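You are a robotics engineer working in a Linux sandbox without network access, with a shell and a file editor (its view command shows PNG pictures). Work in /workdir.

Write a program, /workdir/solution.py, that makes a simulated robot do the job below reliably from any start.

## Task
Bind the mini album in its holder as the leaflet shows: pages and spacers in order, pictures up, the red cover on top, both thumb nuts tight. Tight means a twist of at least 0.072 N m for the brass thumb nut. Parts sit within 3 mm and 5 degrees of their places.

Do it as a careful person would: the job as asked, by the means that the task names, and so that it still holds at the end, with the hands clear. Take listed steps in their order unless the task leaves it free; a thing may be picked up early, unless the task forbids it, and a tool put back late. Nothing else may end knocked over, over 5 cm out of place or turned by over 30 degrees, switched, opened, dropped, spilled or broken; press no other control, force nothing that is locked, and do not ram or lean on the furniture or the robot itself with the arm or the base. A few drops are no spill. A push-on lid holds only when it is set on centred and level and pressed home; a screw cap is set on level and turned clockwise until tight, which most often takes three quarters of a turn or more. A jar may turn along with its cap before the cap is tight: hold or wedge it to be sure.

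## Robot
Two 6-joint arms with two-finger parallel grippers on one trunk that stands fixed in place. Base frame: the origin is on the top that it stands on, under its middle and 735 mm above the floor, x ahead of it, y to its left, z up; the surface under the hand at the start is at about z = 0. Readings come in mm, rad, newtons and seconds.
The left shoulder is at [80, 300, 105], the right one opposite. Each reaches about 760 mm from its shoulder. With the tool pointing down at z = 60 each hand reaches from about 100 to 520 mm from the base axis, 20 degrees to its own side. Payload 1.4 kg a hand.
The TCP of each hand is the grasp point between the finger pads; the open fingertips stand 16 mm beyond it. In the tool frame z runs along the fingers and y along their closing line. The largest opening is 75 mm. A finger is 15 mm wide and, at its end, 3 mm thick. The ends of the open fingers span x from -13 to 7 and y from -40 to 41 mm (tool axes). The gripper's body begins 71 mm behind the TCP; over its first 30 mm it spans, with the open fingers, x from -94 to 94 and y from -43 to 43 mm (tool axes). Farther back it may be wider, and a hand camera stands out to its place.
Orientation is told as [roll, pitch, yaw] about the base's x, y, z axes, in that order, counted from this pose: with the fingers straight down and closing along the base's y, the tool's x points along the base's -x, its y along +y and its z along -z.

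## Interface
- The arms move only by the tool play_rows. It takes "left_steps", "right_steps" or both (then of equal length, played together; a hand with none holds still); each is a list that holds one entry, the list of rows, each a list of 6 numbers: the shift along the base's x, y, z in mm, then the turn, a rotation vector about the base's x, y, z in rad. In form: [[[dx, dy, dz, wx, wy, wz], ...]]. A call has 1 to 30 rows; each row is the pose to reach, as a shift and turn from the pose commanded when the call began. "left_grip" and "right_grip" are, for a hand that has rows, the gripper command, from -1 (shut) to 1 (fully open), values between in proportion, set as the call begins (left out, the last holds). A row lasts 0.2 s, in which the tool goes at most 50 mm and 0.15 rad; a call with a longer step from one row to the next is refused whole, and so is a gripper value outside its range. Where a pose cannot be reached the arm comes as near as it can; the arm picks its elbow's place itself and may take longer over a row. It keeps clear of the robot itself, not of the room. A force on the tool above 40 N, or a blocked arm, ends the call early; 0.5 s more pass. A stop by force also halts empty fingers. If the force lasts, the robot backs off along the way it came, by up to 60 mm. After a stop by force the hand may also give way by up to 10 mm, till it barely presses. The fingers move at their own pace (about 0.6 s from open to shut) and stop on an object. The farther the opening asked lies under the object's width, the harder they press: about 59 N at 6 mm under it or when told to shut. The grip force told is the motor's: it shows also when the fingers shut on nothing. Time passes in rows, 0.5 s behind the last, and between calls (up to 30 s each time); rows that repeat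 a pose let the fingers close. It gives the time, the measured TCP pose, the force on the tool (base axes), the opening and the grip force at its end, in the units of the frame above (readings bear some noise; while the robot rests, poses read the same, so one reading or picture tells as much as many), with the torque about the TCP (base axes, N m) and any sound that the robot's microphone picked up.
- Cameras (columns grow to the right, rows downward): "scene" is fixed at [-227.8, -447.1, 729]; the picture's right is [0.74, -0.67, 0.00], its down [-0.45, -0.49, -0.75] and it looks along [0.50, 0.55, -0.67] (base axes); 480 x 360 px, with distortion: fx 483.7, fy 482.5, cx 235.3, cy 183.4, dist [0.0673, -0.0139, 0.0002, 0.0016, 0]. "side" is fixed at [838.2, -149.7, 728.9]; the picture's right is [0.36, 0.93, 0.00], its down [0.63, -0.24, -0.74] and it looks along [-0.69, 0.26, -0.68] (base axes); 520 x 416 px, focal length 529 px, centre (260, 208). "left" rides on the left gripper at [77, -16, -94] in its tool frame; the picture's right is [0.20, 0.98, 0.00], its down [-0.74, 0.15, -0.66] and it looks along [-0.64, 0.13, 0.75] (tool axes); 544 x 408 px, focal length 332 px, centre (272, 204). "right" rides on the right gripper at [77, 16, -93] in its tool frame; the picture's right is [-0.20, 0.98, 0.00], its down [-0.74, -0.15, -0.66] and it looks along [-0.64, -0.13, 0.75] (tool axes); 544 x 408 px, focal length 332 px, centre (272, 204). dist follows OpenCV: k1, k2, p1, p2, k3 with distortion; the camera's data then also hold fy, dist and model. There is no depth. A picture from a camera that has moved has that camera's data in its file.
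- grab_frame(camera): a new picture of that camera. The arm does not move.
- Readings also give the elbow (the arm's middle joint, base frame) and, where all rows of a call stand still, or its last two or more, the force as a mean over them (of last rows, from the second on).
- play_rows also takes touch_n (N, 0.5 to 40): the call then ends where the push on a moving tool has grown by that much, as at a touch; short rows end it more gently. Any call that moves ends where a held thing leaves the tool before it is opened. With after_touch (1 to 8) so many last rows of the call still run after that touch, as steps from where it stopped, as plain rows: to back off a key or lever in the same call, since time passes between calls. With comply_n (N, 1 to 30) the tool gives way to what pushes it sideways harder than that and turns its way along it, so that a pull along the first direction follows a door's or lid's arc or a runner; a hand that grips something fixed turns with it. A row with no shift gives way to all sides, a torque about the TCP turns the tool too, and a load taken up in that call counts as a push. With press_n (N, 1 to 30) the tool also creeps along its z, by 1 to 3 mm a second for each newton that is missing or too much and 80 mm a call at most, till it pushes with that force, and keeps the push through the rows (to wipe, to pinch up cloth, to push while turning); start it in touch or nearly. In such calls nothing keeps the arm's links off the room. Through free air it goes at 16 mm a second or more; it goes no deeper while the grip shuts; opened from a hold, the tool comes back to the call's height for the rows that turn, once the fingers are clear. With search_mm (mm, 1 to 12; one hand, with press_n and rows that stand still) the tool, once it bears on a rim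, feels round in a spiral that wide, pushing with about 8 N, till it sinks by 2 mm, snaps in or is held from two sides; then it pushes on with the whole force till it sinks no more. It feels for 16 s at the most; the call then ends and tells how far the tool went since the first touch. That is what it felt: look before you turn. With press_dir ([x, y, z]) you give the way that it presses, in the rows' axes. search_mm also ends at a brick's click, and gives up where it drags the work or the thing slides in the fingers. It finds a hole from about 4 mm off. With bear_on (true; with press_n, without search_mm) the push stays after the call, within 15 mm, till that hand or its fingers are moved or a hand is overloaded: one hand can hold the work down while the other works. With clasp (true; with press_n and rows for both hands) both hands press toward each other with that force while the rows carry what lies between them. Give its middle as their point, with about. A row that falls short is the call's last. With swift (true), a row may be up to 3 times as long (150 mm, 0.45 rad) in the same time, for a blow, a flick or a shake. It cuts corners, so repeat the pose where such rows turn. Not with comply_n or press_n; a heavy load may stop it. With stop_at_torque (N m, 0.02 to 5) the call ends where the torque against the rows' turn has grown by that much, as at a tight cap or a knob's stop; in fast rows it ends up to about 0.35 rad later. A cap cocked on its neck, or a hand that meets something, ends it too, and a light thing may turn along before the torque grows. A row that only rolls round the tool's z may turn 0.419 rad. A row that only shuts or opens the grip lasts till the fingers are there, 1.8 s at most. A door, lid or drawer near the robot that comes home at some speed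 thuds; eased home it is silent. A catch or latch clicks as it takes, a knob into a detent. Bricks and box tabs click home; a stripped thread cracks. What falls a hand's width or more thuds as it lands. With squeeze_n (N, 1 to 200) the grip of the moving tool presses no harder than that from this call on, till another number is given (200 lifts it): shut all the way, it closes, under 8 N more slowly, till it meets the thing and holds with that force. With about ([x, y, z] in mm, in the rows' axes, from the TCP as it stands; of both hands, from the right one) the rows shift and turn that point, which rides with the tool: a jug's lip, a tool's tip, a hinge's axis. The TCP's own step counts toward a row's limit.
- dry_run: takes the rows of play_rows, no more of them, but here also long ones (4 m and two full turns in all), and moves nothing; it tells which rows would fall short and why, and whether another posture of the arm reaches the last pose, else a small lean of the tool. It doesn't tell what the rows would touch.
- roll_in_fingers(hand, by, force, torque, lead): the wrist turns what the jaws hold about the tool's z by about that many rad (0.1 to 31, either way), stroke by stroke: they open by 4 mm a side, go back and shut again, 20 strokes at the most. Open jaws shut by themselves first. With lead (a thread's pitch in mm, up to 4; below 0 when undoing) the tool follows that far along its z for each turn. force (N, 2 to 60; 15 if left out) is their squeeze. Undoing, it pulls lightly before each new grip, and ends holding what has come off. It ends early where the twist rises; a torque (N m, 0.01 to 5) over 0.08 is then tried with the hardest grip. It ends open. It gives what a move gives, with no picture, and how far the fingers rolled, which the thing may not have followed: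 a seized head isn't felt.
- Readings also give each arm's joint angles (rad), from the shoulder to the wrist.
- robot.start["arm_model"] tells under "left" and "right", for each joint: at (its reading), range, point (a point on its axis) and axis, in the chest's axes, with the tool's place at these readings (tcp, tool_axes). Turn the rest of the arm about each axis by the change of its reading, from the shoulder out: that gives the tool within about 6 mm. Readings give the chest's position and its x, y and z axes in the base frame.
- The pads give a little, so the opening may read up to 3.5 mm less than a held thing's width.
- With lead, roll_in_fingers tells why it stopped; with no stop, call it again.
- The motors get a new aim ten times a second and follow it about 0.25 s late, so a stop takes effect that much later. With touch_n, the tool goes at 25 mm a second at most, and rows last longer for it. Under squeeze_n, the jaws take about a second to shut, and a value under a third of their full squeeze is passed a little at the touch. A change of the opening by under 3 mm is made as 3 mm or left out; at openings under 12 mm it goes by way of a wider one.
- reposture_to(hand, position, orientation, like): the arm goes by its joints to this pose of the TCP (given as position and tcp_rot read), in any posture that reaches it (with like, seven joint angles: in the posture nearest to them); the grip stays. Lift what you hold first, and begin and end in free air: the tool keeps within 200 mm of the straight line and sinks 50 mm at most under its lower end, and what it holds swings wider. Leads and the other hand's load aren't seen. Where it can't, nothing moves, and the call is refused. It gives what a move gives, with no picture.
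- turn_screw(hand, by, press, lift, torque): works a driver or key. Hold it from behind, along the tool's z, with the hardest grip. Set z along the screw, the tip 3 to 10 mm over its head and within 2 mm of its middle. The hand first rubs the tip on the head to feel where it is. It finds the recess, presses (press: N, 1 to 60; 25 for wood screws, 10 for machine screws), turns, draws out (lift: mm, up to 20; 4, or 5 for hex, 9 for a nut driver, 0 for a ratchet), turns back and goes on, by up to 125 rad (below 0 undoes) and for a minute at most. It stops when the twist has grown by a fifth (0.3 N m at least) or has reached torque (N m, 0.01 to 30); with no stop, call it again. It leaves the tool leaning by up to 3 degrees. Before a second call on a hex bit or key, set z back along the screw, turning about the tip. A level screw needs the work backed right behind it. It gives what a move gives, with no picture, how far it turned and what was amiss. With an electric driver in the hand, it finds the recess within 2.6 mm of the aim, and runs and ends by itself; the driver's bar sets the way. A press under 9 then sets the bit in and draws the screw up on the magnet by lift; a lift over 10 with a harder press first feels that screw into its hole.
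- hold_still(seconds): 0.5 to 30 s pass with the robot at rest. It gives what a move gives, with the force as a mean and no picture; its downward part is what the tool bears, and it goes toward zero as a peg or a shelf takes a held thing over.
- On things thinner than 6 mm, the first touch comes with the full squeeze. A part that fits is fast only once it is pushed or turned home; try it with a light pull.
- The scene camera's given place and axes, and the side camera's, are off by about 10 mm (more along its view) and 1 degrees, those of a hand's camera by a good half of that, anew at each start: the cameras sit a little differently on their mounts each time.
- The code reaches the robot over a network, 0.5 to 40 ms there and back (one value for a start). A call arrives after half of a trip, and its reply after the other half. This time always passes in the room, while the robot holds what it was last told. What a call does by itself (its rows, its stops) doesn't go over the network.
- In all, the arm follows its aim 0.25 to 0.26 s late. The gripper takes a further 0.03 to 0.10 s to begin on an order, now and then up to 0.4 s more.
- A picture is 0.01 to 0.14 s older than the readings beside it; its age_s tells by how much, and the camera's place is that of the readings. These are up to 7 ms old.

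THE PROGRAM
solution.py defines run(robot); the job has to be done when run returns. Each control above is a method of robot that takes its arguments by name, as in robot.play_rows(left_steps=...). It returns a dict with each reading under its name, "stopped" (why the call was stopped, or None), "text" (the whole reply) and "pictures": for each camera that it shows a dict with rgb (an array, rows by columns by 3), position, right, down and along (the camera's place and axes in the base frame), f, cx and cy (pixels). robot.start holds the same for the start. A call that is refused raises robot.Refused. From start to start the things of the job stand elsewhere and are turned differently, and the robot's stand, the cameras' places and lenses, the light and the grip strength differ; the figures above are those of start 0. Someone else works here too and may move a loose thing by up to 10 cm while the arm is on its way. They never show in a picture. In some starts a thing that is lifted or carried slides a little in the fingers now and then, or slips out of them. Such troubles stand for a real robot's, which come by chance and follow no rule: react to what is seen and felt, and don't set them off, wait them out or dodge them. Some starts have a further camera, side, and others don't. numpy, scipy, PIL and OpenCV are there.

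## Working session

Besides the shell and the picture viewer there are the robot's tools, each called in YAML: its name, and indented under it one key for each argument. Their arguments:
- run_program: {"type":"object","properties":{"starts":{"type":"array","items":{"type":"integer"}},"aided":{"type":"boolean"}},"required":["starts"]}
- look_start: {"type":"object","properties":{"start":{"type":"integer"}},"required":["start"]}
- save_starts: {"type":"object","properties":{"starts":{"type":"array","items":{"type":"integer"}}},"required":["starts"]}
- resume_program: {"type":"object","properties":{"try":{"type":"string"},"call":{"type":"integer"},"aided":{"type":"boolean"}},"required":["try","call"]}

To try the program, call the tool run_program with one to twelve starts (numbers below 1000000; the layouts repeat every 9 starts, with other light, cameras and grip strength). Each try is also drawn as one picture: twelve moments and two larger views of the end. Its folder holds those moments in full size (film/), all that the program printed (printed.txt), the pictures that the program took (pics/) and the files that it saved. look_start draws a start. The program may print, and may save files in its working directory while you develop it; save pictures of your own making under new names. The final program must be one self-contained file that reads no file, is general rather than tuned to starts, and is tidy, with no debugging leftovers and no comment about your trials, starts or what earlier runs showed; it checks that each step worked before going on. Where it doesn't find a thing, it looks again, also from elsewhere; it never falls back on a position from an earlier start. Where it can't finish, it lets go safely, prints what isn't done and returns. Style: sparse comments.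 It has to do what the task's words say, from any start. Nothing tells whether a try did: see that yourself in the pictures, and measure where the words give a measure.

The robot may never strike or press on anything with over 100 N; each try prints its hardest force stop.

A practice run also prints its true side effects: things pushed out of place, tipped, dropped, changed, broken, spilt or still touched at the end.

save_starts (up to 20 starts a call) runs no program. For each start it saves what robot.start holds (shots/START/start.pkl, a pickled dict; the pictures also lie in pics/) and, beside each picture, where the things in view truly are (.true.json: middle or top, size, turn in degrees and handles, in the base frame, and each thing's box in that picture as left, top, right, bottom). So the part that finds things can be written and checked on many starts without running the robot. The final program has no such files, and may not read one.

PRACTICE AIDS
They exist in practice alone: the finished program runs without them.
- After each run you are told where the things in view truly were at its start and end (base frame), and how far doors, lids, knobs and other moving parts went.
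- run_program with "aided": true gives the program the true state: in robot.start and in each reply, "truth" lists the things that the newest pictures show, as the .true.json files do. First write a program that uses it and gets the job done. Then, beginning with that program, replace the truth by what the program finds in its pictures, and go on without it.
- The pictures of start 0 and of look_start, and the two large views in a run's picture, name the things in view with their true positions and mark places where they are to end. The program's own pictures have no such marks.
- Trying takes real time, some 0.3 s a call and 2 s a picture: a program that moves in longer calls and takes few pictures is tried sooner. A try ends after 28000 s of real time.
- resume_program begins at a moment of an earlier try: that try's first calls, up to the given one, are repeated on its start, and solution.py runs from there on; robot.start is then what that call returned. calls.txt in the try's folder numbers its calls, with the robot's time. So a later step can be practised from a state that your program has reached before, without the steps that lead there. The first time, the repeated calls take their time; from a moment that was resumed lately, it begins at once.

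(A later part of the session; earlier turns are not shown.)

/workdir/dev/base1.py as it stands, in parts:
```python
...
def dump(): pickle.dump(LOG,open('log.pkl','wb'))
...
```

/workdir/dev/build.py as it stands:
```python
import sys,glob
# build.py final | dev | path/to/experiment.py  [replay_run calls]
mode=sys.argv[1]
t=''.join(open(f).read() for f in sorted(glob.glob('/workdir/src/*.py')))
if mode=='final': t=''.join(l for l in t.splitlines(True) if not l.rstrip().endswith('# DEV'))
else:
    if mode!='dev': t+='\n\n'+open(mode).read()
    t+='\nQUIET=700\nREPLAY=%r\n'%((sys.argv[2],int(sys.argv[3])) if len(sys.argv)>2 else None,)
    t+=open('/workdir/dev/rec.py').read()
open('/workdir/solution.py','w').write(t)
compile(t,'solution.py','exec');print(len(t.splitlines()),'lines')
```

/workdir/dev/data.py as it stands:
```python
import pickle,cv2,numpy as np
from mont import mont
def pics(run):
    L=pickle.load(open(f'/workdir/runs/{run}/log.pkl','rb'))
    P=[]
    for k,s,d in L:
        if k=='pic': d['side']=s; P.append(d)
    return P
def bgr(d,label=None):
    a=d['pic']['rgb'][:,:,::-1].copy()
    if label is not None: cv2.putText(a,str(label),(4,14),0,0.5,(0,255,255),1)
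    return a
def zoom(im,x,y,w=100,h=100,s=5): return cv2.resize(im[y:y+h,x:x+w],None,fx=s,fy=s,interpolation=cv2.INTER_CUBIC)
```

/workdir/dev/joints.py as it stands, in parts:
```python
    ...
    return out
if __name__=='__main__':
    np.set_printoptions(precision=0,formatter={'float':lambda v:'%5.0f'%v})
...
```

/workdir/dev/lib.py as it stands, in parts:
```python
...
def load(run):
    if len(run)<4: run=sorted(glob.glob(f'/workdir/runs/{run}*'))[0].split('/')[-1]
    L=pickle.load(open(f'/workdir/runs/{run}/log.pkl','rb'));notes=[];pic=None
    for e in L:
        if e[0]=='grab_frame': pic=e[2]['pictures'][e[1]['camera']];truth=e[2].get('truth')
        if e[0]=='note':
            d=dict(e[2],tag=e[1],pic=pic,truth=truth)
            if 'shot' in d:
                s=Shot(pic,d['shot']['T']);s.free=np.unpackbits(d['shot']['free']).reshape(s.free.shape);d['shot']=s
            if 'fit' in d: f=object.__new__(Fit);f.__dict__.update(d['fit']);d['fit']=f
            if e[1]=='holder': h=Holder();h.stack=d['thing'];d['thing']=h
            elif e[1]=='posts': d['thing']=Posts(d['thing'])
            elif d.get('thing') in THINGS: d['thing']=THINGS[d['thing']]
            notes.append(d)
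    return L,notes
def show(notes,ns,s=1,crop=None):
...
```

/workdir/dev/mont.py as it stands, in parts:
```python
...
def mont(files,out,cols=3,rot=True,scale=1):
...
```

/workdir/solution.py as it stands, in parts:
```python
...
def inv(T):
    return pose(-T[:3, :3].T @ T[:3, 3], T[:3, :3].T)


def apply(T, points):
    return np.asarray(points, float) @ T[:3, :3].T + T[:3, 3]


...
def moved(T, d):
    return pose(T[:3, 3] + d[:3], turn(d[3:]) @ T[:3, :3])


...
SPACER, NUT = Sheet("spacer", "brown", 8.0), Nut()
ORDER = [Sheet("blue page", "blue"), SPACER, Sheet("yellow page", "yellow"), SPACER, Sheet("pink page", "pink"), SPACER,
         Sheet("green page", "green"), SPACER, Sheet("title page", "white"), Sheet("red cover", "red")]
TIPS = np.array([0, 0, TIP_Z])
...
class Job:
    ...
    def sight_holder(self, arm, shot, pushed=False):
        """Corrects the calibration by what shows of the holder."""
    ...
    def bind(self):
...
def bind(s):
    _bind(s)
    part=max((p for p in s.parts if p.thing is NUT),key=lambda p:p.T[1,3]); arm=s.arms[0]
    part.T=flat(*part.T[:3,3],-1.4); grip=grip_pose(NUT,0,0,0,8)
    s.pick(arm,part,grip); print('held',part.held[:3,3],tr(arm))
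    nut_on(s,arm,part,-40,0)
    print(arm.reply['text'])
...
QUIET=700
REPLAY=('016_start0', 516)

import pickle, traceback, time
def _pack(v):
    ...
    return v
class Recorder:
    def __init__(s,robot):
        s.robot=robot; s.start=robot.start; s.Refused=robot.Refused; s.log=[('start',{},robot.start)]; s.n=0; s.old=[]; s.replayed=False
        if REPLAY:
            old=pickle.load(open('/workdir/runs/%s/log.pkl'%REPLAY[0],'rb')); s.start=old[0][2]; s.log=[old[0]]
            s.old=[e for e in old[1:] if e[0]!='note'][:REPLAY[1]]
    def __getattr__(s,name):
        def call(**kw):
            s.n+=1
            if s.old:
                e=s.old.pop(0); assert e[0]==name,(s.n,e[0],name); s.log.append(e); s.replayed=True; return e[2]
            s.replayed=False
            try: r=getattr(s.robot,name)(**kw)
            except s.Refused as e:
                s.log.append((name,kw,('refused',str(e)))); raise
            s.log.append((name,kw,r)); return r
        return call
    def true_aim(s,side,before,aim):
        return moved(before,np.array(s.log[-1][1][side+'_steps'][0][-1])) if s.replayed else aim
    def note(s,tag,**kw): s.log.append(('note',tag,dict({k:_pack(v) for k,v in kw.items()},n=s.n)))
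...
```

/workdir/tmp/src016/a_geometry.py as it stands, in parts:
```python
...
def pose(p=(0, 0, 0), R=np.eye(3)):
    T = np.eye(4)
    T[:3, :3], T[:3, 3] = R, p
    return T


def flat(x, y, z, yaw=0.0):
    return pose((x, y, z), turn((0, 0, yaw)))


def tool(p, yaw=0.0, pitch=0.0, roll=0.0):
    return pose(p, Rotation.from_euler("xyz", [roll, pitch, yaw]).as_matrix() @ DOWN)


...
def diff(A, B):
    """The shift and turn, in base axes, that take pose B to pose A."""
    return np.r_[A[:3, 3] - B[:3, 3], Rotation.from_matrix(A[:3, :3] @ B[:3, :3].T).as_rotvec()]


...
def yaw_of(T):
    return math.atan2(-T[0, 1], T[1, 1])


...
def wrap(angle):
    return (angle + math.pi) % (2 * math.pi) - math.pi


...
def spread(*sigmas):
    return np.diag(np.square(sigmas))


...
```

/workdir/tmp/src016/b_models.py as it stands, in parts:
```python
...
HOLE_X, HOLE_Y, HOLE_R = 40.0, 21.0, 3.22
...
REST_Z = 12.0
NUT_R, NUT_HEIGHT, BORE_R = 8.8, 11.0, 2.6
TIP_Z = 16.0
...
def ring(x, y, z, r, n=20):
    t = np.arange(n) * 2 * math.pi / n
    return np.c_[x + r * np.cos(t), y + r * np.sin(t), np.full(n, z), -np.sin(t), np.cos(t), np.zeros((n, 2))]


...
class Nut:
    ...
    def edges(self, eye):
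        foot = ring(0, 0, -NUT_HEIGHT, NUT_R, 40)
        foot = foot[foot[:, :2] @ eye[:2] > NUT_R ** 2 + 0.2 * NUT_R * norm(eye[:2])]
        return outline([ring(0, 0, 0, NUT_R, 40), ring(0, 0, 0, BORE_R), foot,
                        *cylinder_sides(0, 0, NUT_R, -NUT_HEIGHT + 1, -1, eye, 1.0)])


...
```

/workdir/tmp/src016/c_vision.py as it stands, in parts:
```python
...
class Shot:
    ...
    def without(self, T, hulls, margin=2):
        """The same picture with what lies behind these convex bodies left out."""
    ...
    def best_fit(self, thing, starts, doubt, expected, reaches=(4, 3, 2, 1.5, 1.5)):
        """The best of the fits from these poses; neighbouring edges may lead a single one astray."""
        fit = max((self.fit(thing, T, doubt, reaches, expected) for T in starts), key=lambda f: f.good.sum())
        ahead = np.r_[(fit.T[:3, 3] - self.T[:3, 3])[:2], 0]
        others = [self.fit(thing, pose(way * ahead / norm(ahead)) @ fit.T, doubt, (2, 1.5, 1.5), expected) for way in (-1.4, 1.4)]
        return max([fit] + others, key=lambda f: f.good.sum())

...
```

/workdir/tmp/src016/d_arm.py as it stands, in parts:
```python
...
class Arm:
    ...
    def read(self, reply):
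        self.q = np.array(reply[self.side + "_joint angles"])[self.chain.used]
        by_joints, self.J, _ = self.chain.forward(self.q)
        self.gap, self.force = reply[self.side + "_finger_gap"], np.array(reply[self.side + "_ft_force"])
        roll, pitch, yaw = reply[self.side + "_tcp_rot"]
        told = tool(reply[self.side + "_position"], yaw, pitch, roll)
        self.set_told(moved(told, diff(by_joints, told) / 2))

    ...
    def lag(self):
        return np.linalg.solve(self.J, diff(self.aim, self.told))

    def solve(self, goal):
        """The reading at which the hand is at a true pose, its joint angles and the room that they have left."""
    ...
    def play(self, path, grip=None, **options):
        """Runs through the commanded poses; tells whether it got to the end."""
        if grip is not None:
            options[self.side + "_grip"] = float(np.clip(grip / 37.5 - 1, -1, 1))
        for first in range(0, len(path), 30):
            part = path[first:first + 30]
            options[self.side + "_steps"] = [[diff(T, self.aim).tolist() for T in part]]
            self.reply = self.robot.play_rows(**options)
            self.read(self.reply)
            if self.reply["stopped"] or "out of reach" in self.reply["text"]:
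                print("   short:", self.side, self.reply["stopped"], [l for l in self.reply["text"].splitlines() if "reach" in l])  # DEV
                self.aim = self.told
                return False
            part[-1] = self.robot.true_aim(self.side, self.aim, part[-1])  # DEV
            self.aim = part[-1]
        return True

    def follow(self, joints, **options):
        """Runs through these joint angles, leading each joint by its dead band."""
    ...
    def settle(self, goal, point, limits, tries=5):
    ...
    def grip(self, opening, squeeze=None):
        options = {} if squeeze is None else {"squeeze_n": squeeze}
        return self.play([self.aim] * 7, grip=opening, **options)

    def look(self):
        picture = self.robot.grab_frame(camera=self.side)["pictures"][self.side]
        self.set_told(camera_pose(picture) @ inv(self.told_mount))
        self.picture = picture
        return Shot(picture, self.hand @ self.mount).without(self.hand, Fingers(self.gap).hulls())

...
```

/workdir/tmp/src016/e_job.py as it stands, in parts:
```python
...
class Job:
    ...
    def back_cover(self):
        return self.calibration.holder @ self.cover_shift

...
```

```bash
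cd /workdir; cat > dev/rec.py <<'E'


import pickle, traceback, time, io
def _pack(v):
    if isinstance(v,Shot): return dict(T=v.T.copy(),free=np.packbits(v.free))
    if isinstance(v,Fit): return dict(v.__dict__)
    if isinstance(v,(Sheet,Nut)): return v.name
    return v
class _P(pickle.Pickler):
    def persistent_id(s,o):
        if isinstance(o,Recorder): return ('robot','')
        if isinstance(o,(Sheet,Nut)): return ('thing',o.name)
        if isinstance(o,type) and globals().get(o.__name__) is o and o.__name__!='Rotation': return ('cls',o.__name__)
class _U(pickle.Unpickler):
    def persistent_load(s,p): return REC if p[0]=='robot' else globals()[p[1]] if p[0]=='cls' else {t.name:t for t in ORDER+[NUT]}[p[1]]
class Recorder:
    def __init__(s,robot):
        s.robot=robot; s.start=robot.start; s.Refused=robot.Refused; s.log=[('start',{},robot.start)]; s.n=0; s.states={}
    def __getattr__(s,name):
        def call(**kw):
            s.n+=1
            try: r=getattr(s.robot,name)(**kw)
            except s.Refused as e:
                s.log.append((name,kw,('refused',str(e)))); raise
            s.log.append((name,kw,r)); return r
        return call
    def checkpoint(s,job,**extra):
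        f=io.BytesIO(); _P(f).dump((job,extra)); s.states[s.n]=f.getvalue(); print('   checkpoint')
    def note(s,tag,**kw): s.log.append(('note',tag,dict({k:_pack(v) for k,v in kw.items()},n=s.n)))
_run=run
def run(robot):
    global REC,print
    REC=Recorder(robot); lines=[]; import builtins
    def print(*a): lines.append('%4d '%REC.n+' '.join(map(str,a)))
    t=time.process_time(); np.set_printoptions(precision=1,suppress=True,linewidth=170)
    try:
        if REPLAY:
            job,extra=_U(io.BytesIO(pickle.load(open('/workdir/runs/%s/states.pkl'%REPLAY[0],'rb'))[REPLAY[1]])).load(); REC.n=REPLAY[1]
            REC.log.append(('note','resume',dict(n=REC.n,aims={a.side:a.aim for a in job.arms})))
            (globals().get('resume') or Job.work)(job,**extra)
        else: _run(REC)
    except Exception: print(traceback.format_exc())
    finally:
        pickle.dump(REC.log,open('log.pkl','wb')); pickle.dump(REC.states,open('states.pkl','wb')); open('out.txt','w').write('\n'.join(lines)+'\n')
        builtins.print('\n'.join(l for l in lines if not l.startswith('     ',4) and not l.startswith('    ',4))[-QUIET:],'\ncpu',round(time.process_time()-t))
E
cat > dev/mkstate.py <<'E'
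import pickle,sys,io
# offline replay of 017's own solution to make checkpoints at 516 and 551
t=open('/workdir/runs/017_start0/solution.py').read()
t=t[:t.index('import pickle, traceback')]+open('/workdir/dev/rec.py').read()
g={'__name__':'sol'};exec(t,g)
L=pickle.load(open('/workdir/runs/017_start0/log.pkl','rb'));calls=[e for e in L[1:] if e[0]!='note']
class R:
    start=L[0][2];Refused=KeyError
    def __getattr__(s,name):
        def call(**kw):
            e=calls.pop(0);assert e[0]==name;s.last=e;return e[2]
        return call
r=R();REC=g['REC']=g['Recorder'](r);g['print']=lambda *a:None
REC.true_aim=lambda side,before,aim:g['moved'](before,g['np'].array(r.last[1][side+'_steps'][0][-1]))
b=g['_bind']
def bb(s): b(s);REC.checkpoint(s);pickle.dump(REC.states,open('/workdir/runs/016_start0/states.pkl','wb'))
g['_bind']=bb
job=g['Job'](REC);job.bind();del job.seat,job.heights;REC.checkpoint(job);pickle.dump(REC.states,open('/workdir/runs/017_start0/states.pkl','wb'));print(list(REC.states))
E
python3 dev/mkstate.py
python3 - <<'E'
import re
p='/workdir/src/d_arm.py';t=open(p).read()
t=t.replace("            part[-1] = self.robot.true_aim(self.side, self.aim, part[-1])  # DEV\n","");open(p,'w').write(t)
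p='/workdir/src/b_models.py';t=open(p).read()
t=t.replace("NUT_R, NUT_HEIGHT, BORE_R = 8.8, 11.0, 2.6","NUT_R, NUT_HEIGHT, KNURL_HEIGHT, BORE_R = 8.8, 11.0, 8.2, 2.7")
t=t.replace("foot = ring(0, 0, -NUT_HEIGHT, NUT_R, 40)","foot = ring(0, 0, -KNURL_HEIGHT, NUT_R, 40)").replace("NUT_R, -NUT_HEIGHT + 1, -1, eye, 1.0)","NUT_R, 1 - KNURL_HEIGHT, -1, eye, 1.0)")
open(p,'w').write(t)
E
cat > dev/e_nut2.py <<'E'
def tr():
    t=[e for e in REC.log if e[0]=='grab_frame'][-1][2].get('truth',[])
    return [(x['name'][6:12],x['centre'],x['yaw'],x['tilt']) for x in t if ('nut' in x['name'] and x['centre'][2]>20) or 'back' in x['name'] or 'front' in x['name']]
def resume(s):
    arm=s.arms[0]
    arm.play([moved(arm.told,arm.J@arm.band.mean(0))]*2); arm.look(); print(arm.told[:3,3],arm.force,tr())
    for by in (1.0,2.0,3.0,6.0,12.0,20.0):
        r=s.robot.roll_in_fingers(hand='left',by=by,force=15,torque=0.1,lead=0.8); arm.read(r)
        print([l for l in r['text'].splitlines() if not l.startswith(('right','chest','left_elbow'))], [k for k in r if not k.startswith(('left_','right_'))])
        shot=arm.look(); s.sight_holder(arm,shot,True); print(apply(inv(s.back_cover)@arm.hand,TIPS),tr())
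E
python3 dev/build.py dev/e_nut2.py 017_start0 551
```

```text
[516, 551]
1079 lines
```

resume_program:
  try: "017_start0"
  call: 551
  aided: true

```text
start 0: the program ran to its end; ended at 928 s after 14 calls; force stops 0; side effects: none; picture: runs/018_start0/film.png
truly, at the start (base frame, mm): blue album page middle [227.0, -127.0, 12.0], turned -79.0 degrees; chipboard spacer middle [344.0, 234.0, 11.0], turned -1.0 degrees; yellow album page middle [203.0, 377.0, 12.0], turned -85.0 degrees; chipboard spacer middle [346.0, -73.0, 11.0], turned 4.0 degrees; pink album page middle [210.0, -41.0, 12.0], turned -79.0 degrees; chipboard spacer middle [390.0, 233.0, 11.0], turned -1.0 degrees; green album page middle [218.0, 202.0, 12.0], turned -85.0 degrees; chipboard spacer middle [392.0, -70.0, 11.0], turned 4.0 degrees; white title page middle [210.0, 289.0, 11.0], turned -85.0 degrees; album front cover middle [244.0, -214.0, 11.0], turned -79.0 degrees; brass thumb nut middle [369.0, 99.0, 6.0], turned -97.0 degrees; brass thumb nut middle [396.0, 29.0, 6.0], turned -103.0 degrees; spacer rest middle [367.0, 233.0, 5.0], turned -1.0 degrees; album leaflet middle [538.0, 226.0, 133.0], turned -92.0 degrees; letter t type block middle [549.0, -223.0, 12.0], turned 3.0 degrees; wood furniture strip middle [492.0, -155.0, 6.0], turned 90.0 degrees
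truly, at the end (base frame, mm): blue album page middle [243.0, 84.0, 20.0], turned -89.0 degrees; chipboard spacer middle [243.0, 105.0, 33.0], turned -90.0 degrees; yellow album page middle [242.0, 85.0, 26.0], turned -90.0 degrees; chipboard spacer middle [243.0, 106.0, 21.0], turned -90.0 degrees; pink album page middle [242.0, 84.0, 32.0], turned -90.0 degrees; chipboard spacer middle [242.0, 105.0, 39.0], turned -90.0 degrees; green album page middle [243.0, 85.0, 38.0], turned -90.0 degrees; chipboard spacer middle [243.0, 105.0, 27.0], turned -90.0 degrees; white title page middle [243.0, 85.0, 42.0], turned -90.0 degrees; album front cover middle [243.0, 85.0, 45.0], turned -90.0 degrees; brass thumb nut middle [202.0, 106.0, 53.0], turned 140.0 degrees; brass thumb nut middle [396.0, 29.0, 6.0], turned -103.0 degrees; album back cover middle [242.0, 85.0, 36.0], turned -90.0 degrees; page rest middle [210.0, 289.0, 5.0], turned -85.0 degrees; spacer rest middle [367.0, 233.0, 5.0], turned -1.0 degrees; page rest middle [227.0, -127.0, 5.0], turned -79.0 degrees
 119.0, 0), ('back c', [242.0, 85.0, 36.0], -90.0, 0)]
 564 ['time_s: 928.1', 'left_position: [204.2, 97.3, 67.6]', 'left_tcp_rot: [0.014, -0.011, -2.63]', 'left_ft_force: [0.6, -1.7, 1.6]', 'left_mean force: [0.05, -1.6, 0.8]', 'left_wrist_torque: [0.0, 0.06, 0.04]', 'left_finger_gap: 46.4', 'left_gripper_force: 0.1', 'left_joint angles: [1.124, -0.079, 0.0, 2.129, 1.075, 1.562, -1.506]', 'fingers rolled: 12.392', 'strokes: 5'] ['stopped', 'text', 'time_s', 'chest position', 'chest axes', 'fingers rolled', 'strokes', 'truth', 'pictures']
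 565 [-30.5  14.5  34.1] [('front ', [243.0, 85.0, 45.0], -90.0, 0), ('thumb ', [202.0, 106.0, 53.0], 140.0, 0), ('back c', [242.0, 85.0, 36.0], -90.0, 0)] 
cpu 1
```

```bash
cd /workdir; cut -c1-620 runs/018_start0/out.txt; python3 - <<'E'
import sys;sys.path.insert(0,'dev')
from lib import *
L,N=load('018');ns=sorted({d['n'] for d in N if 'fit' in d});print(ns)
mont(show(N,ns,1),'tmp/a.png',3,False)
print([e[2]['text'] for e in L if e[0]=='roll_in_fingers'][-1])
E
```

```text
 553 [199.4  98.7  70.1] [0.  0.6 1.7] [('front ', [242.0, 85.0, 45.0], -90.0, 0), ('thumb ', [201.0, 106.0, 57.0], -20.0, 0), ('back c', [242.0, 85.0, 36.0], -90.0, 0)]
 554 ['time_s: 662.4', 'left_position: [197.6, 100.1, 69.3]', 'left_tcp_rot: [-0.018, -0.026, -0.904]', 'left_ft_force: [-0.9, 3.0, -0.6]', 'left_mean force: [-1.81, 3.0, -1.23]', 'left_wrist_torque: [-0.05, 0.03, 0.04]', 'left_finger_gap: 26.1', 'left_gripper_force: 0.0', 'left_joint angles: [0.949, 0.056, 0.0, 1.988, 1.072, 1.553, 0.045]', 'fingers rolled: 0.995', 'strokes: 1'] ['stopped', 'text', 'time_s', 'chest position', 'chest axes', 'fingers rolled', 'strokes', 'truth', 'pictures']
 555 [-37.1  21.5  35.5] [('front ', [243.0, 85.0, 45.0], -91.0, 0), ('thumb ', [202.0, 106.0, 57.0], -76.0, 0), ('back c', [242.0, 85.0, 36.0], -90.0, 0)]
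 556 ['time_s: 678.6', 'left_position: [197.7, 100.4, 70.0]', 'left_tcp_rot: [-0.004, -0.023, -1.78]', 'left_ft_force: [1.9, -1.3, 0.6]', 'left_mean force: [0.55, -1.54, 0.66]', 'left_wrist_torque: [0.01, 0.09, 0.04]', 'left_finger_gap: 26.1', 'left_gripper_force: 0.1', 'left_joint angles: [1.072, 0.021, 0.0, 2.021, 1.086, 1.553, -0.709]', 'fingers rolled: 2.007', 'strokes: 3'] ['stopped', 'text', 'time_s', 'chest position', 'chest axes', 'fingers rolled', 'strokes', 'truth', 'pictures']
 557 [-35.7  20.2  36.3] [('front ', [243.0, 85.0, 45.0], -91.0, 0), ('thumb ', [202.0, 106.0, 57.0], 172.0, 0), ('back c', [242.0, 85.0, 36.0], -90.0, 0)]
 558 ['time_s: 704.9', 'left_position: [196.1, 99.9, 71.5]', 'left_tcp_rot: [0.016, 0.003, -2.702]', 'left_ft_force: [0.8, -1.8, 0.9]', 'left_mean force: [0.61, -0.69, 1.15]', 'left_wrist_torque: [0.04, 0.01, 0.04]', 'left_finger_gap: 28.3', 'left_gripper_force: 0.0', 'left_joint angles: [1.159, -0.117, 0.0, 2.15, 1.093, 1.574, -1.543]', 'fingers rolled: 2.985', 'strokes: 4'] ['stopped', 'text', 'time_s', 'chest position', 'chest axes', 'fingers rolled', 'strokes', 'truth', 'pictures']
 559 [-37.3  18.   37.7] [('front ', [243.0, 85.0, 45.0], -91.0, 0), ('thumb ', [202.0, 106.0, 56.0], 0.0, 0), ('back c', [242.0, 85.0, 36.0], -90.0, 0)]
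 560 ['time_s: 777.7', 'left_position: [201.6, 98.2, 66.8]', 'left_tcp_rot: [0.014, -0.005, -2.576]', 'left_ft_force: [1.2, -1.9, 1.4]', 'left_mean force: [0.98, -2.09, 1.07]', 'left_wrist_torque: [0.0, 0.02, 0.05]', 'left_finger_gap: 74.5', 'left_gripper_force: 0.0', 'left_joint angles: [1.134, -0.075, 0.0, 2.131, 1.072, 1.567, -1.442]', 'fingers rolled: 6.004', 'strokes: 3'] ['stopped', 'text', 'time_s', 'chest position', 'chest axes', 'fingers rolled', 'strokes', 'truth', 'pictures']
 561 [-31.8  16.5  33.2] [('front ', [243.0, 85.0, 45.0], -90.0, 0), ('thumb ', [202.0, 106.0, 55.0], 9.0, 0), ('back c', [242.0, 85.0, 36.0], -90.0, 0)]
 562 ['time_s: 854.3', 'left_position: [195.7, 101.9, 70.1]', 'left_tcp_rot: [0.016, 0.002, -2.948]', 'left_ft_force: [1.0, -1.5, 2.5]', 'left_mean force: [0.37, -1.72, 1.63]', 'left_wrist_torque: [0.03, 0.05, 0.03]', 'left_finger_gap: 75.1', 'left_gripper_force: 0.0', 'left_joint angles: [1.148, -0.166, 0.0, 2.197, 1.094, 1.569, -1.799]', 'fingers rolled: 3.491', 'strokes: 3'] ['stopped', 'text', 'time_s', 'chest position', 'chest axes', 'fingers rolled', 'strokes', 'truth', 'pictures']
 563 [-39.3  19.   35.9] [('front ', [242.0, 84.0, 45.0], -90.0, 0), ('thumb ', [202.0, 106.0, 55.0], 119.0, 0), ('back c', [242.0, 85.0, 36.0], -90.0, 0)]
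 564 ['time_s: 928.1', 'left_position: [204.2, 97.3, 67.6]', 'left_tcp_rot: [0.014, -0.011, -2.63]', 'left_ft_force: [0.6, -1.7, 1.6]', 'left_mean force: [0.05, -1.6, 0.8]', 'left_wrist_torque: [0.0, 0.06, 0.04]', 'left_finger_gap: 46.4', 'left_gripper_force: 0.1', 'left_joint angles: [1.124, -0.079, 0.0, 2.129, 1.075, 1.562, -1.506]', 'fingers rolled: 12.392', 'strokes: 5'] ['stopped', 'text', 'time_s', 'chest position', 'chest axes', 'fingers rolled', 'strokes', 'truth', 'pictures']
 565 [-30.5  14.5  34.1] [('front ', [243.0, 85.0, 45.0], -90.0, 0), ('thumb ', [202.0, 106.0, 53.0], 140.0, 0), ('back c', [242.0, 85.0, 36.0], -90.0, 0)]Traceback (most recent call last):
  File "<stdin>", line 3, in <module>
  File "/workdir/dev/lib.py", line 25, in load
    d=dict(e[2],tag=e[1],pic=pic,truth=truth)
                                       ^^^^^
UnboundLocalError: cannot access local variable 'truth' where it is not associated with a value
```

View /workdir/tmp/a.png

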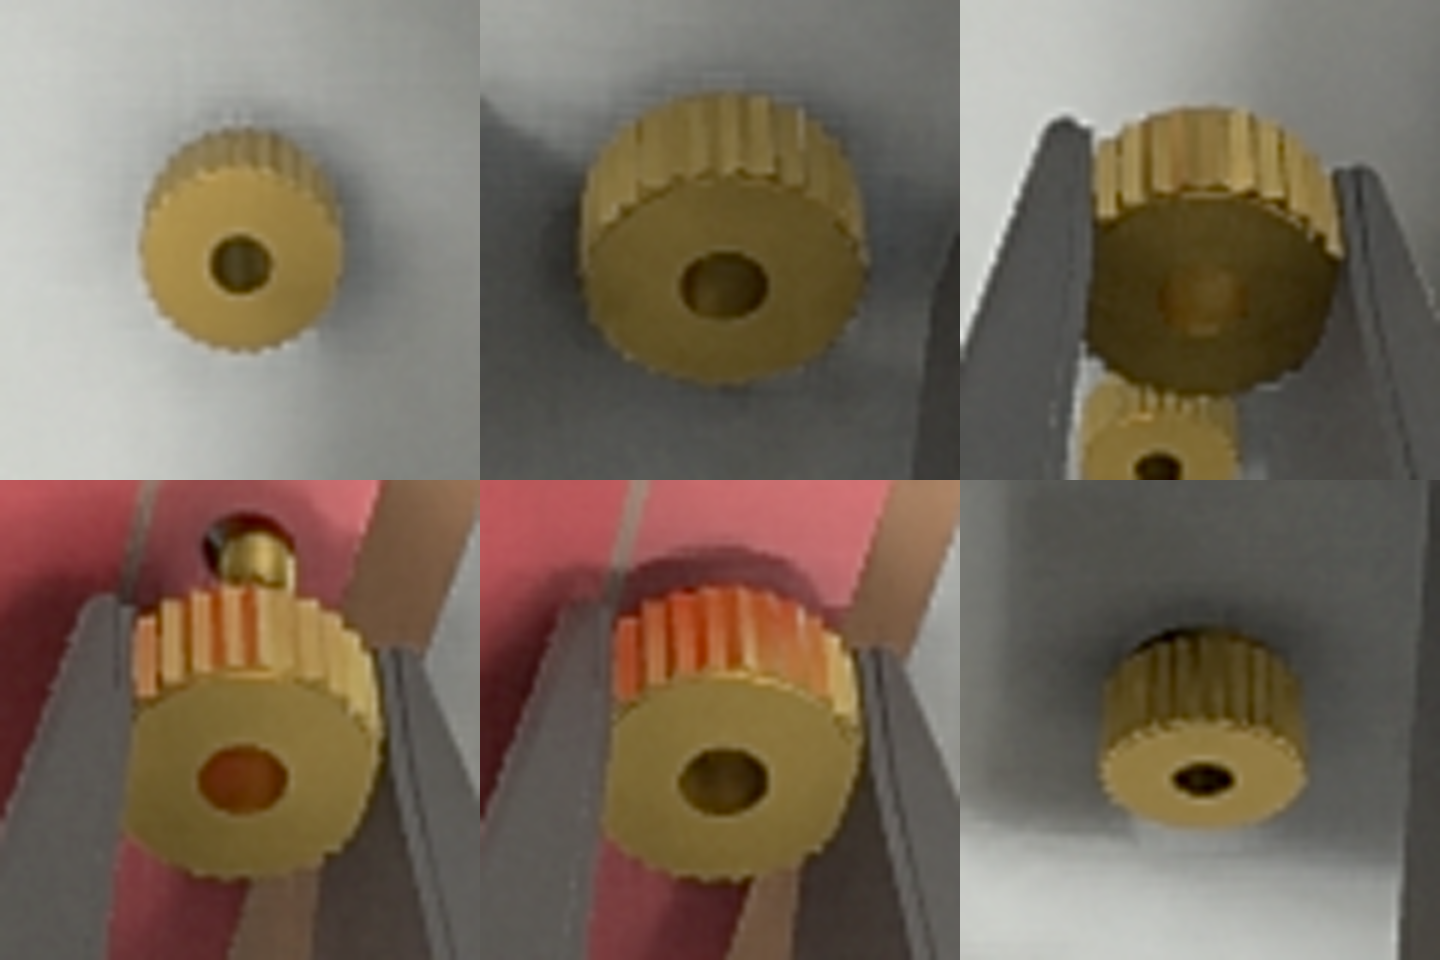

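```bash
cd /workdir; sed -i 's/notes=\[\];pic=None/notes=[];pic=truth=None/' dev/lib.py; python3 - <<'E'
import sys;sys.path.insert(0,'dev')
from lib import *
L,N=load('018');ns=sorted({d['n'] for d in N if 'fit' in d});print(ns)
mont(show(N,ns,1),'tmp/a.png',3,False)
print([e[2]['text'] for e in L if e[0]=='roll_in_fingers'][-1])
E
cat runs/018_start0/calls.txt | tail -15
```

```text
[555, 557, 559, 561, 563, 565]
time_s: 928.1
left_position: [204.2, 97.3, 67.6]
left_tcp_rot: [0.014, -0.011, -2.63]
left_ft_force: [0.6, -1.7, 1.6]
left_mean force: [0.05, -1.6, 0.8]
left_wrist_torque: [0.0, 0.06, 0.04]
left_finger_gap: 46.4
left_gripper_force: 0.1
left_joint angles: [1.124, -0.079, 0.0, 2.129, 1.075, 1.562, -1.506]
left_elbow: [59.9, 301.0, 368.0]
right_position: [312.6, -328.1, 119.6]
right_tcp_rot: [0.049, -0.075, -0.054]
right_ft_force: [0.8, -0.4, 0.9]
right_mean force: [0.2, -0.01, -0.02]
right_wrist_torque: [-0.03, 0.05, -0.02]
right_finger_gap: 68.2
right_gripper_force: 0.0
right_joint angles: [-0.133, 0.033, 0.0, 1.803, 1.234, 1.517, -0.079]
right_elbow: [89.0, -304.2, 369.0]
chest position: [0.1, -0.1, 105.0]
chest axes: [[1.0, 0.0, 0.0], [0.0, 1.0, 0.0], [0.0, 0.0, 1.0]]
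fingers rolled: 12.392
strokes: 5
551 655.0 s grab_frame
552 656.0 s play_rows
553 656.0 s grab_frame
554 662.4 s roll_in_fingers
555 662.4 s grab_frame
556 678.6 s roll_in_fingers
557 678.6 s grab_frame
558 704.9 s roll_in_fingers
559 704.9 s grab_frame
560 777.7 s roll_in_fingers
561 777.7 s grab_frame
562 854.3 s roll_in_fingers
563 854.4 s grab_frame
564 928.1 s roll_in_fingers
565 928.1 s grab_frame
```

View /workdir/tmp/a.png

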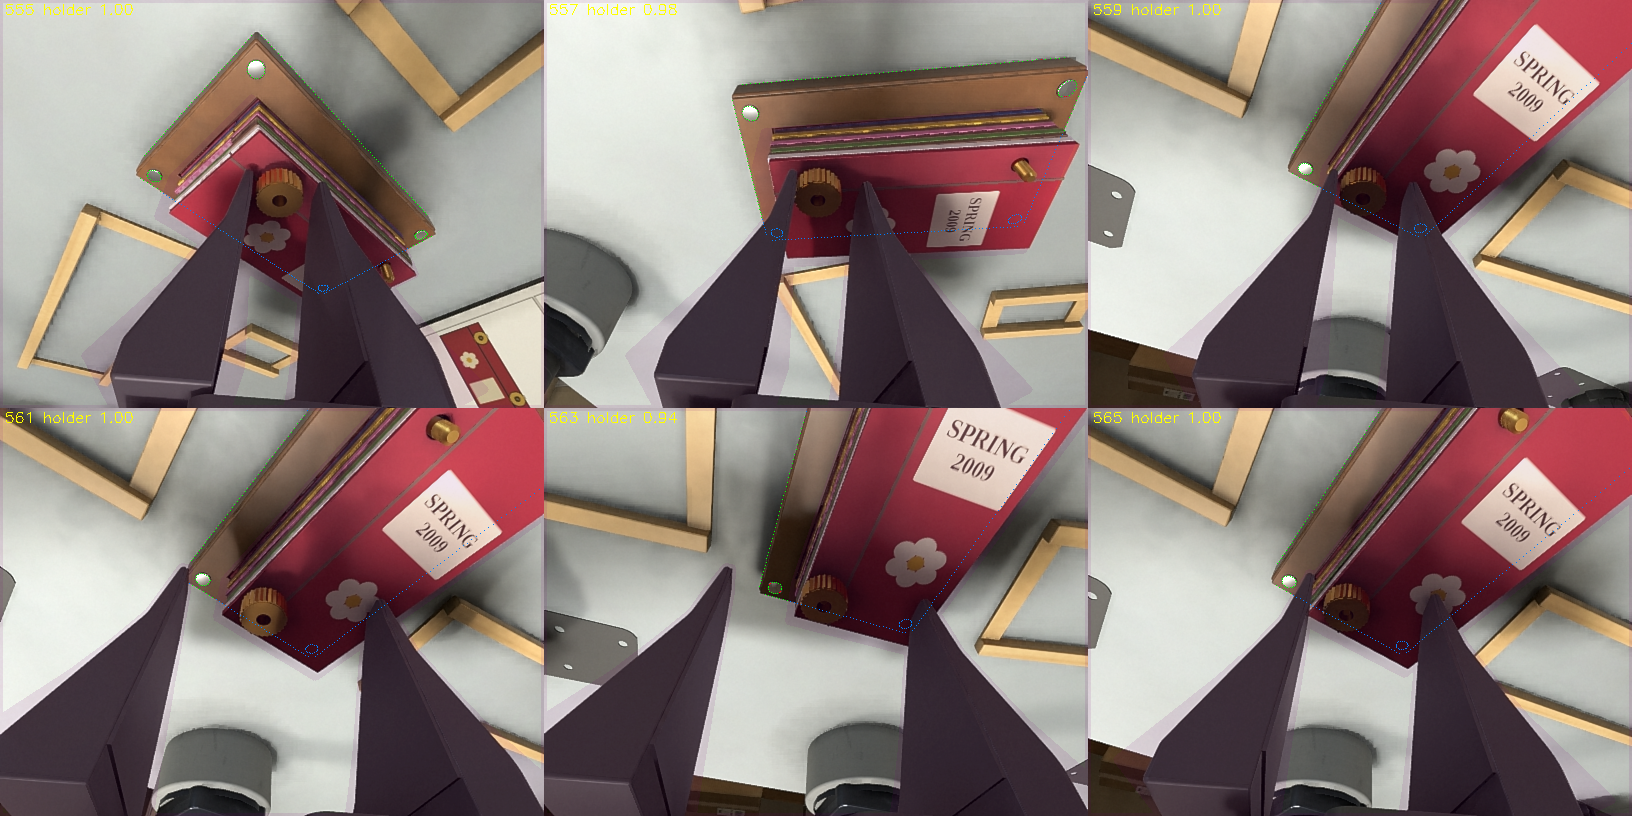

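```bash
cd /workdir; cat > dev/e_nut3.py <<'E'
def tr():
    t=[e for e in REC.log if e[0]=='grab_frame'][-1][2].get('truth',[])
    return ' '.join('%s %s y%d t%d'%(x['name'][6:11],x['centre'],x['yaw'],x['tilt']) for x in t if ('nut' in x['name'] and x['centre'][2]>20) or 'back' in x['name'])
def over(s,x,yaw,h): return s.back_cover@flat(x,HOLE_Y,h,yaw)@tool((0,0,0))@pose(-TIPS)
def twist(s,arm,x,end,h,**o):
    a=wrap(yaw_of(arm.hand)-end); a=a if abs(a)<3 or 1 else a
    start=s.yaw; s.yaw=end
    arm.follow([arm.solve(over(s,x,y,h))[1] for y in np.linspace(start,end,2+int(abs(end-start)/0.13))[1:]],**o)
def state(s,arm,x,tag,pushed=False):
    r=arm.reply; lag=arm.lag; shot=arm.look(); before=apply(inv(s.back_cover)@arm.hand,TIPS)-(x,21,0)
    E=s.back_cover@flat(x,21,s.nut+11)
    s.sight_holder(arm,shot.without(E,[NUT.hull]),pushed)
    fit=shot.best_fit(NUT,[E],spread(.4,.4,2,.01,.01,.01),E); REC.note('nut',shot=shot,fit=fit,thing=NUT)
    d=diff(inv(E)@fit.T,np.eye(4))[:3]
    print(tag,'yaw %.2f'%s.yaw,'pred',before,'seen',apply(inv(s.back_cover)@arm.hand,TIPS)-(x,21,0),'nut',d+(0,0,s.nut),'%.2f'%fit.support,'F',arm.force,'Mz %.2f'%r['left_wrist_torque'][2],'lag6 %.0f'%(lag[5]*1e3),'gap %.1f'%arm.gap,tr(),r['stopped'] or '',[l for l in r['text'].splitlines() if 'sound' in l or 'crack' in l] or '')
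    return d
def resume(s):
    arm=s.arms[0]; s.yaw=yaw_of(arm.hand); s.nut=34.4; x=-40; h=36.5
    arm.grip(0,12)
    for k in range(12):
        twist(s,arm,x,-2.5,h); s.nut=max(30,s.nut-0.35); state(s,arm,x,'turned',True)
        arm.grip(32); h=max(34,s.nut+2.5)
        twist(s,arm,x,0.5,h); state(s,arm,x,'back  ',True)
        arm.settle(over(s,x,0.5,h),TIPS,(0.8,1.2,0.03,0.05),4)
        arm.grip(0,12); REC.checkpoint(s)
E
python3 dev/build.py dev/e_nut3.py 017_start0 551
```

```text
1094 lines
```

resume_program:
  try: "017_start0"
  call: 551
  aided: true

```text
start 0: the program ran to its end; ended at 885 s after 94 calls; force stops 0; side effects: album nut is still touched; picture: runs/019_start0/film.png
truly, at the start (base frame, mm): blue album page middle [227.0, -127.0, 12.0], turned -79.0 degrees; chipboard spacer middle [344.0, 234.0, 11.0], turned -1.0 degrees; yellow album page middle [203.0, 377.0, 12.0], turned -85.0 degrees; chipboard spacer middle [346.0, -73.0, 11.0], turned 4.0 degrees; pink album page middle [210.0, -41.0, 12.0], turned -79.0 degrees; chipboard spacer middle [390.0, 233.0, 11.0], turned -1.0 degrees; green album page middle [218.0, 202.0, 12.0], turned -85.0 degrees; chipboard spacer middle [392.0, -70.0, 11.0], turned 4.0 degrees; white title page middle [210.0, 289.0, 11.0], turned -85.0 degrees; album front cover middle [244.0, -214.0, 11.0], turned -79.0 degrees; brass thumb nut middle [369.0, 99.0, 6.0], turned -97.0 degrees; brass thumb nut middle [396.0, 29.0, 6.0], turned -103.0 degrees; spacer rest middle [367.0, 233.0, 5.0], turned -1.0 degrees; album leaflet middle [538.0, 226.0, 133.0], turned -92.0 degrees; letter t type block middle [549.0, -223.0, 12.0], turned 3.0 degrees; wood furniture strip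 middle [492.0, -155.0, 6.0], turned 90.0 degrees
truly, at the end (base frame, mm): blue album page middle [242.0, 85.0, 20.0], turned -90.0 degrees; chipboard spacer middle [241.0, 106.0, 33.0], turned -90.0 degrees; yellow album page middle [241.0, 86.0, 26.0], turned -90.0 degrees; pink album page middle [241.0, 85.0, 32.0], turned -90.0 degrees; chipboard spacer middle [241.0, 106.0, 39.0], turned -90.0 degrees; green album page middle [242.0, 85.0, 38.0], turned -90.0 degrees; white title page middle [241.0, 86.0, 42.0], turned -91.0 degrees; album front cover middle [241.0, 86.0, 45.0], turned -91.0 degrees; brass thumb nut middle [202.0, 106.0, 52.0], turned 103.0 degrees; brass thumb nut middle [396.0, 29.0, 6.0], turned -103.0 degrees; album back cover middle [242.0, 85.0, 36.0], turned -90.0 degrees; page rest middle [210.0, 289.0, 5.0], turned -85.0 degrees; spacer rest middle [367.0, 233.0, 5.0], turned -1.0 degrees; page rest middle [227.0, -127.0, 5.0], turned -79.0 degrees; spacer rest middle [369.0, -72.0, 5.0], turned 4.0 degrees; wood furniture strip middle [492.0, -155.0, 6.0], turned 90.0 degrees
ap 16.7 thumb [201.0, 106.0, 53.0] y-85 t1 back  [241.0, 85.0, 36.0] y-90 t1  
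 636 back   yaw 0.50 pred [ 0.5  3.3 33.3] seen [ 0.5  2.6 33.1] nut [-0.1  0.2 30.7] 0.97 F [ 2.2 -2.5  1. ] Mz -0.07 lag6 21 gap 31.9 thumb [202.0, 106.0, 53.0] y-85 t0 back  [242.0, 85.0, 36.0] y-90 t0  
 640 turned yaw -2.50 pred [-0.4  0.  33.1] seen [-0.6 -0.2 33.5] nut [-0.1  0.1 29.7] 0.94 F [ 3.2 -3.6 -0.1] Mz 0.05 lag6 -12 gap 16.2 thumb [201.0, 106.0, 53.0] y104 t1 back  [241.0, 85.0, 37.0] y-90 t1  
 643 back   yaw 0.50 pred [-1.2  3.  34.6] seen [-1.2  2.4 34.2] nut [-0.2  0.3 30.6] 0.97 F [ 2.8 -2.4  0.2] Mz -0.06 lag6 18 gap 32.2 thumb [202.0, 106.0, 52.0] y103 t0 back  [242.0, 85.0, 36.0] y-90 t0   
cpu 5
```

```bash
cd /workdir; grep -v checkpoint runs/019_start0/out.txt | cut -c1-260; grep checkpoint runs/019_start0/out.txt | awk '{printf $1" "}'
```

```text
 554 turned yaw -2.50 pred [ 1.9  0.  35.2] seen [-0.3 -0.7 36.2] nut [ 0.2  0.  32.1] 0.52 F [ 4.4 -3.1  0.5] Mz 0.03 lag6 -8 gap 16.2 thumb [201.0, 106.0, 57.0] y-163 t0 back  [241.0, 85.0, 36.0] y-90 t0  
 557 back   yaw 0.50 pred [ 1.4  2.9 35.5] seen [ 1.1  2.3 35.2] nut [ 0.2 -0.1 34.4] 0.94 F [ 0.7 -2.   0.6] Mz -0.01 lag6 22 gap 32.2 thumb [202.0, 106.0, 57.0] y-164 t0 back  [242.0, 85.0, 36.0] y-90 t0  
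 564 turned yaw -2.50 pred [ 0.2 -0.1 35.2] seen [-1.1 -0.7 36.1] nut [ 0.2 -0.  32.1] 0.90 F [ 3.1 -2.5  0.9] Mz 0.03 lag6 -9 gap 16.6 thumb [201.0, 106.0, 57.0] y23 t0 back  [241.0, 85.0, 36.0] y-90 t0  
 567 back   yaw 0.50 pred [ 0.6  2.8 37. ] seen [ 0.5  2.2 36.7] nut [-0.1  0.2 34.1] 0.97 F [ 2.3 -2.3  0.5] Mz -0.03 lag6 18 gap 31.7 thumb [202.0, 106.0, 56.0] y22 t0 back  [242.0, 85.0, 36.0] y-90 t0  
 571 turned yaw -2.50 pred [ 0.5 -0.2 35.9] seen [-0.7 -0.6 36.9] nut [ 0.2 -0.  31.3] 0.75 F [ 3.2 -2.8  1.5] Mz 0.01 lag6 -5 gap 16.9 thumb [201.0, 106.0, 56.0] y-151 t0 back  [241.0, 85.0, 36.0] y-90 t0  
 574 back   yaw 0.50 pred [ 0.1  2.6 34.8] seen [-0.3  2.1 34.6] nut [ 0.1  0.  33.8] 0.94 F [ 2.4 -2.6 -0.3] Mz -0.06 lag6 14 gap 32.0 thumb [202.0, 106.0, 56.0] y-151 t0 back  [242.0, 85.0, 36.0] y-90 t0  
 578 turned yaw -2.50 pred [-0.3  0.1 34.9] seen [-1.  -0.5 35.6] nut [-0.   0.1 31.6] 0.88 F [ 2.8 -3.4  0.5] Mz 0.05 lag6 -11 gap 17.3 thumb [201.0, 106.0, 56.0] y38 t0 back  [241.0, 85.0, 36.0] y-90 t0  
 581 back   yaw 0.50 pred [ 0.   3.4 35. ] seen [-0.2  2.8 34.6] nut [-0.1  0.3 34. ] 0.92 F [ 2.  -2.6 -0.6] Mz -0.03 lag6 23 gap 32.2 thumb [202.0, 106.0, 56.0] y38 t0 back  [242.0, 85.0, 36.0] y-90 t0  
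 585 turned yaw -2.50 pred [-0.2 -0.  34.8] seen [-0.9 -0.4 35.5] nut [-0.1  0.1 32.6] 0.96 F [ 3.6 -2.2  0.6] Mz 0.06 lag6 -11 gap 16.9 thumb [201.0, 106.0, 56.0] y-134 t1 back  [241.0, 85.0, 37.0] y-90 t1  
 588 back   yaw 0.50 pred [ 1.2  0.5 34.5] seen [ 1.2  0.2 34.2] nut [-0.1  0.2 32.8] 0.93 F [ 1.4 -3.1  1.1] Mz -0.05 lag6 18 gap 32.0 thumb [202.0, 106.0, 55.0] y-134 t0 back  [242.0, 85.0, 36.0] y-90 t0  
 593 turned yaw -2.50 pred [-0.4 -1.4 34.1] seen [-1.2 -1.6 34.9] nut [ 0.2 -0.2 32.7] 0.77 F [ 3.2 -2.6  0.3] Mz 0.06 lag6 -21 gap 16.2 thumb [201.0, 105.0, 56.0] y58 t1 back  [241.0, 84.0, 37.0] y-90 t1  
 596 back   yaw 0.50 pred [-0.   1.9 34.1] seen [ 0.2  1.  33.8] nut [-0.1  0.2 32.2] 0.94 F [ 1.6 -3.   1.2] Mz -0.04 lag6 15 gap 32.2 thumb [202.0, 106.0, 55.0] y58 t0 back  [242.0, 85.0, 36.0] y-90 t0  
 600 turned yaw -2.50 pred [ 0.1  0.2 34.5] seen [-0.2 -0.3 35. ] nut [ 0.   0.  31.6] 0.94 F [ 3.8 -3.2 -0.1] Mz 0.04 lag6 -4 gap 16.2 thumb [201.0, 106.0, 55.0] y-118 t0 back  [241.0, 85.0, 36.0] y-90 t0  
 603 back   yaw 0.50 pred [-1.5  2.5 34.6] seen [-1.6  1.8 34.3] nut [-0.1  0.2 32.3] 0.99 F [ 1.8 -2.   1.1] Mz -0.06 lag6 13 gap 32.2 thumb [202.0, 106.0, 54.0] y-118 t0 back  [242.0, 85.0, 36.0] y-90 t0  
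 610 turned yaw -2.50 pred [-0.7 -1.2 33.2] seen [-1.2 -1.7 33.9] nut [ 0.2 -0.1 30.6] 0.92 F [ 2.8 -3.  -0.7] Mz 0.05 lag6 -14 gap 16.7 thumb [201.0, 106.0, 54.0] y69 t0 back  [241.0, 85.0, 36.0] y-90 t0  
 613 back   yaw 0.50 pred [ 0.4  4.  33.4] seen [ 0.5  3.5 33.2] nut [ 0.1 -0.1 31. ] 0.94 F [ 1.8 -1.2  0.3] Mz -0.02 lag6 19 gap 31.7 thumb [202.0, 106.0, 54.0] y68 t0 back  [242.0, 85.0, 36.0] y-90 t0  
 617 turned yaw -2.50 pred [-1.  -0.8 33.3] seen [-1.4 -1.1 33.9] nut [-0.   0.  31.1] 0.96 F [ 3.4 -3.2 -0.6] Mz 0.06 lag6 -12 gap 17.3 thumb [201.0, 106.0, 54.0] y-104 t1 back  [241.0, 85.0, 37.0] y-90 t1  
 620 back   yaw 0.50 pred [ 0.9  1.6 33.9] seen [ 0.7  0.8 33.5] nut [-0.1  0.2 31.9] 0.97 F [ 2.  -3.   0.5] Mz 0.00 lag6 18 gap 32.2 thumb [202.0, 106.0, 54.0] y-105 t0 back  [242.0, 85.0, 36.0] y-90 t0  
 625 turned yaw -2.50 pred [-0.3 -0.8 33. ] seen [-0.8 -0.9 33.4] nut [ 0.2 -0.1 30.3] 0.94 F [ 2.8 -3.2 -0.6] Mz 0.05 lag6 -11 gap 17.3 thumb [201.0, 106.0, 53.0] y84 t1 back  [241.0, 85.0, 36.0] y-90 t1  
 628 back   yaw 0.50 pred [-1.1  2.5 34.2] seen [-1.2  1.7 34. ] nut [-0.   0.1 30.9] 0.95 F [ 2.2 -3.4  0.7] Mz -0.05 lag6 16 gap 32.2 thumb [202.0, 106.0, 53.0] y84 t0 back  [242.0, 85.0, 36.0] y-90 t0  
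 633 turned yaw -2.50 pred [-0.6 -0.8 33.4] seen [-0.9 -0.8 33.8] nut [ 0.  -0.  30.5] 0.94 F [ 3.4 -2.8 -0.8] Mz 0.09 lag6 -20 gap 16.7 thumb [201.0, 106.0, 53.0] y-85 t1 back  [241.0, 85.0, 36.0] y-90 t1  
 636 back   yaw 0.50 pred [ 0.5  3.3 33.3] seen [ 0.5  2.6 33.1] nut [-0.1  0.2 30.7] 0.97 F [ 2.2 -2.5  1. ] Mz -0.07 lag6 21 gap 31.9 thumb [202.0, 106.0, 53.0] y-85 t0 back  [242.0, 85.0, 36.0] y-90 t0  
 640 turned yaw -2.50 pred [-0.4  0.  33.1] seen [-0.6 -0.2 33.5] nut [-0.1  0.1 29.7] 0.94 F [ 3.2 -3.6 -0.1] Mz 0.05 lag6 -12 gap 16.2 thumb [201.0, 106.0, 53.0] y104 t1 back  [241.0, 85.0, 37.0] y-90 t1  
 643 back   yaw 0.50 pred [-1.2  3.  34.6] seen [-1.2  2.4 34.2] nut [-0.2  0.3 30.6] 0.97 F [ 2.8 -2.4  0.2] Mz -0.06 lag6 18 gap 32.2 thumb [202.0, 106.0, 52.0] y103 t0 back  [242.0, 85.0, 36.0] y-90 t0  
562 569 576 583 591 598 608 615 623 631 638 645 
```

```bash
cd /workdir; python3 - <<'E'
t=open('dev/e_nut3.py').read()
t=t[:t.index('def resume')]+'''
def resume(s):
    arm=s.arms[0]; x=-40; h=34
    for sq in (12,12,20,30):
        arm.grip(0,sq)
        for y in np.arange(0.25,-2.51,-0.25):
            twist(s,arm,x,y,h); r=arm.reply
            W=np.r_[arm.force/1000,r['left_wrist_torque']]; lag=arm.lag; arm.look()
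            print('sq',sq,'yaw %.2f'%y,'told %.0f'%math.degrees(yaw_of(arm.told)),'F',arm.force,'M',np.array(r['left_wrist_torque'])*100,'t6 %.3f'%(arm.J[:,5]@W),'lag6 %.0f'%(lag[5]*1e3),'gap %.1f'%arm.gap,r['left_gripper_force'],tr(),r['stopped'] or '',[l for l in r['text'].splitlines() if not l.startswith(('left','right','chest','time'))] or '')
        arm.grip(32)
        twist(s,arm,x,0.5,h); state(s,arm,x,'back  ',True)
        arm.settle(over(s,x,0.5,h),TIPS,(0.8,1.2,0.03,0.05),4); REC.checkpoint(s)
'''
open('dev/e_nut4.py','w').write(t)
E
python3 dev/build.py dev/e_nut4.py 019_start0 645
```

```text
1097 lines
```

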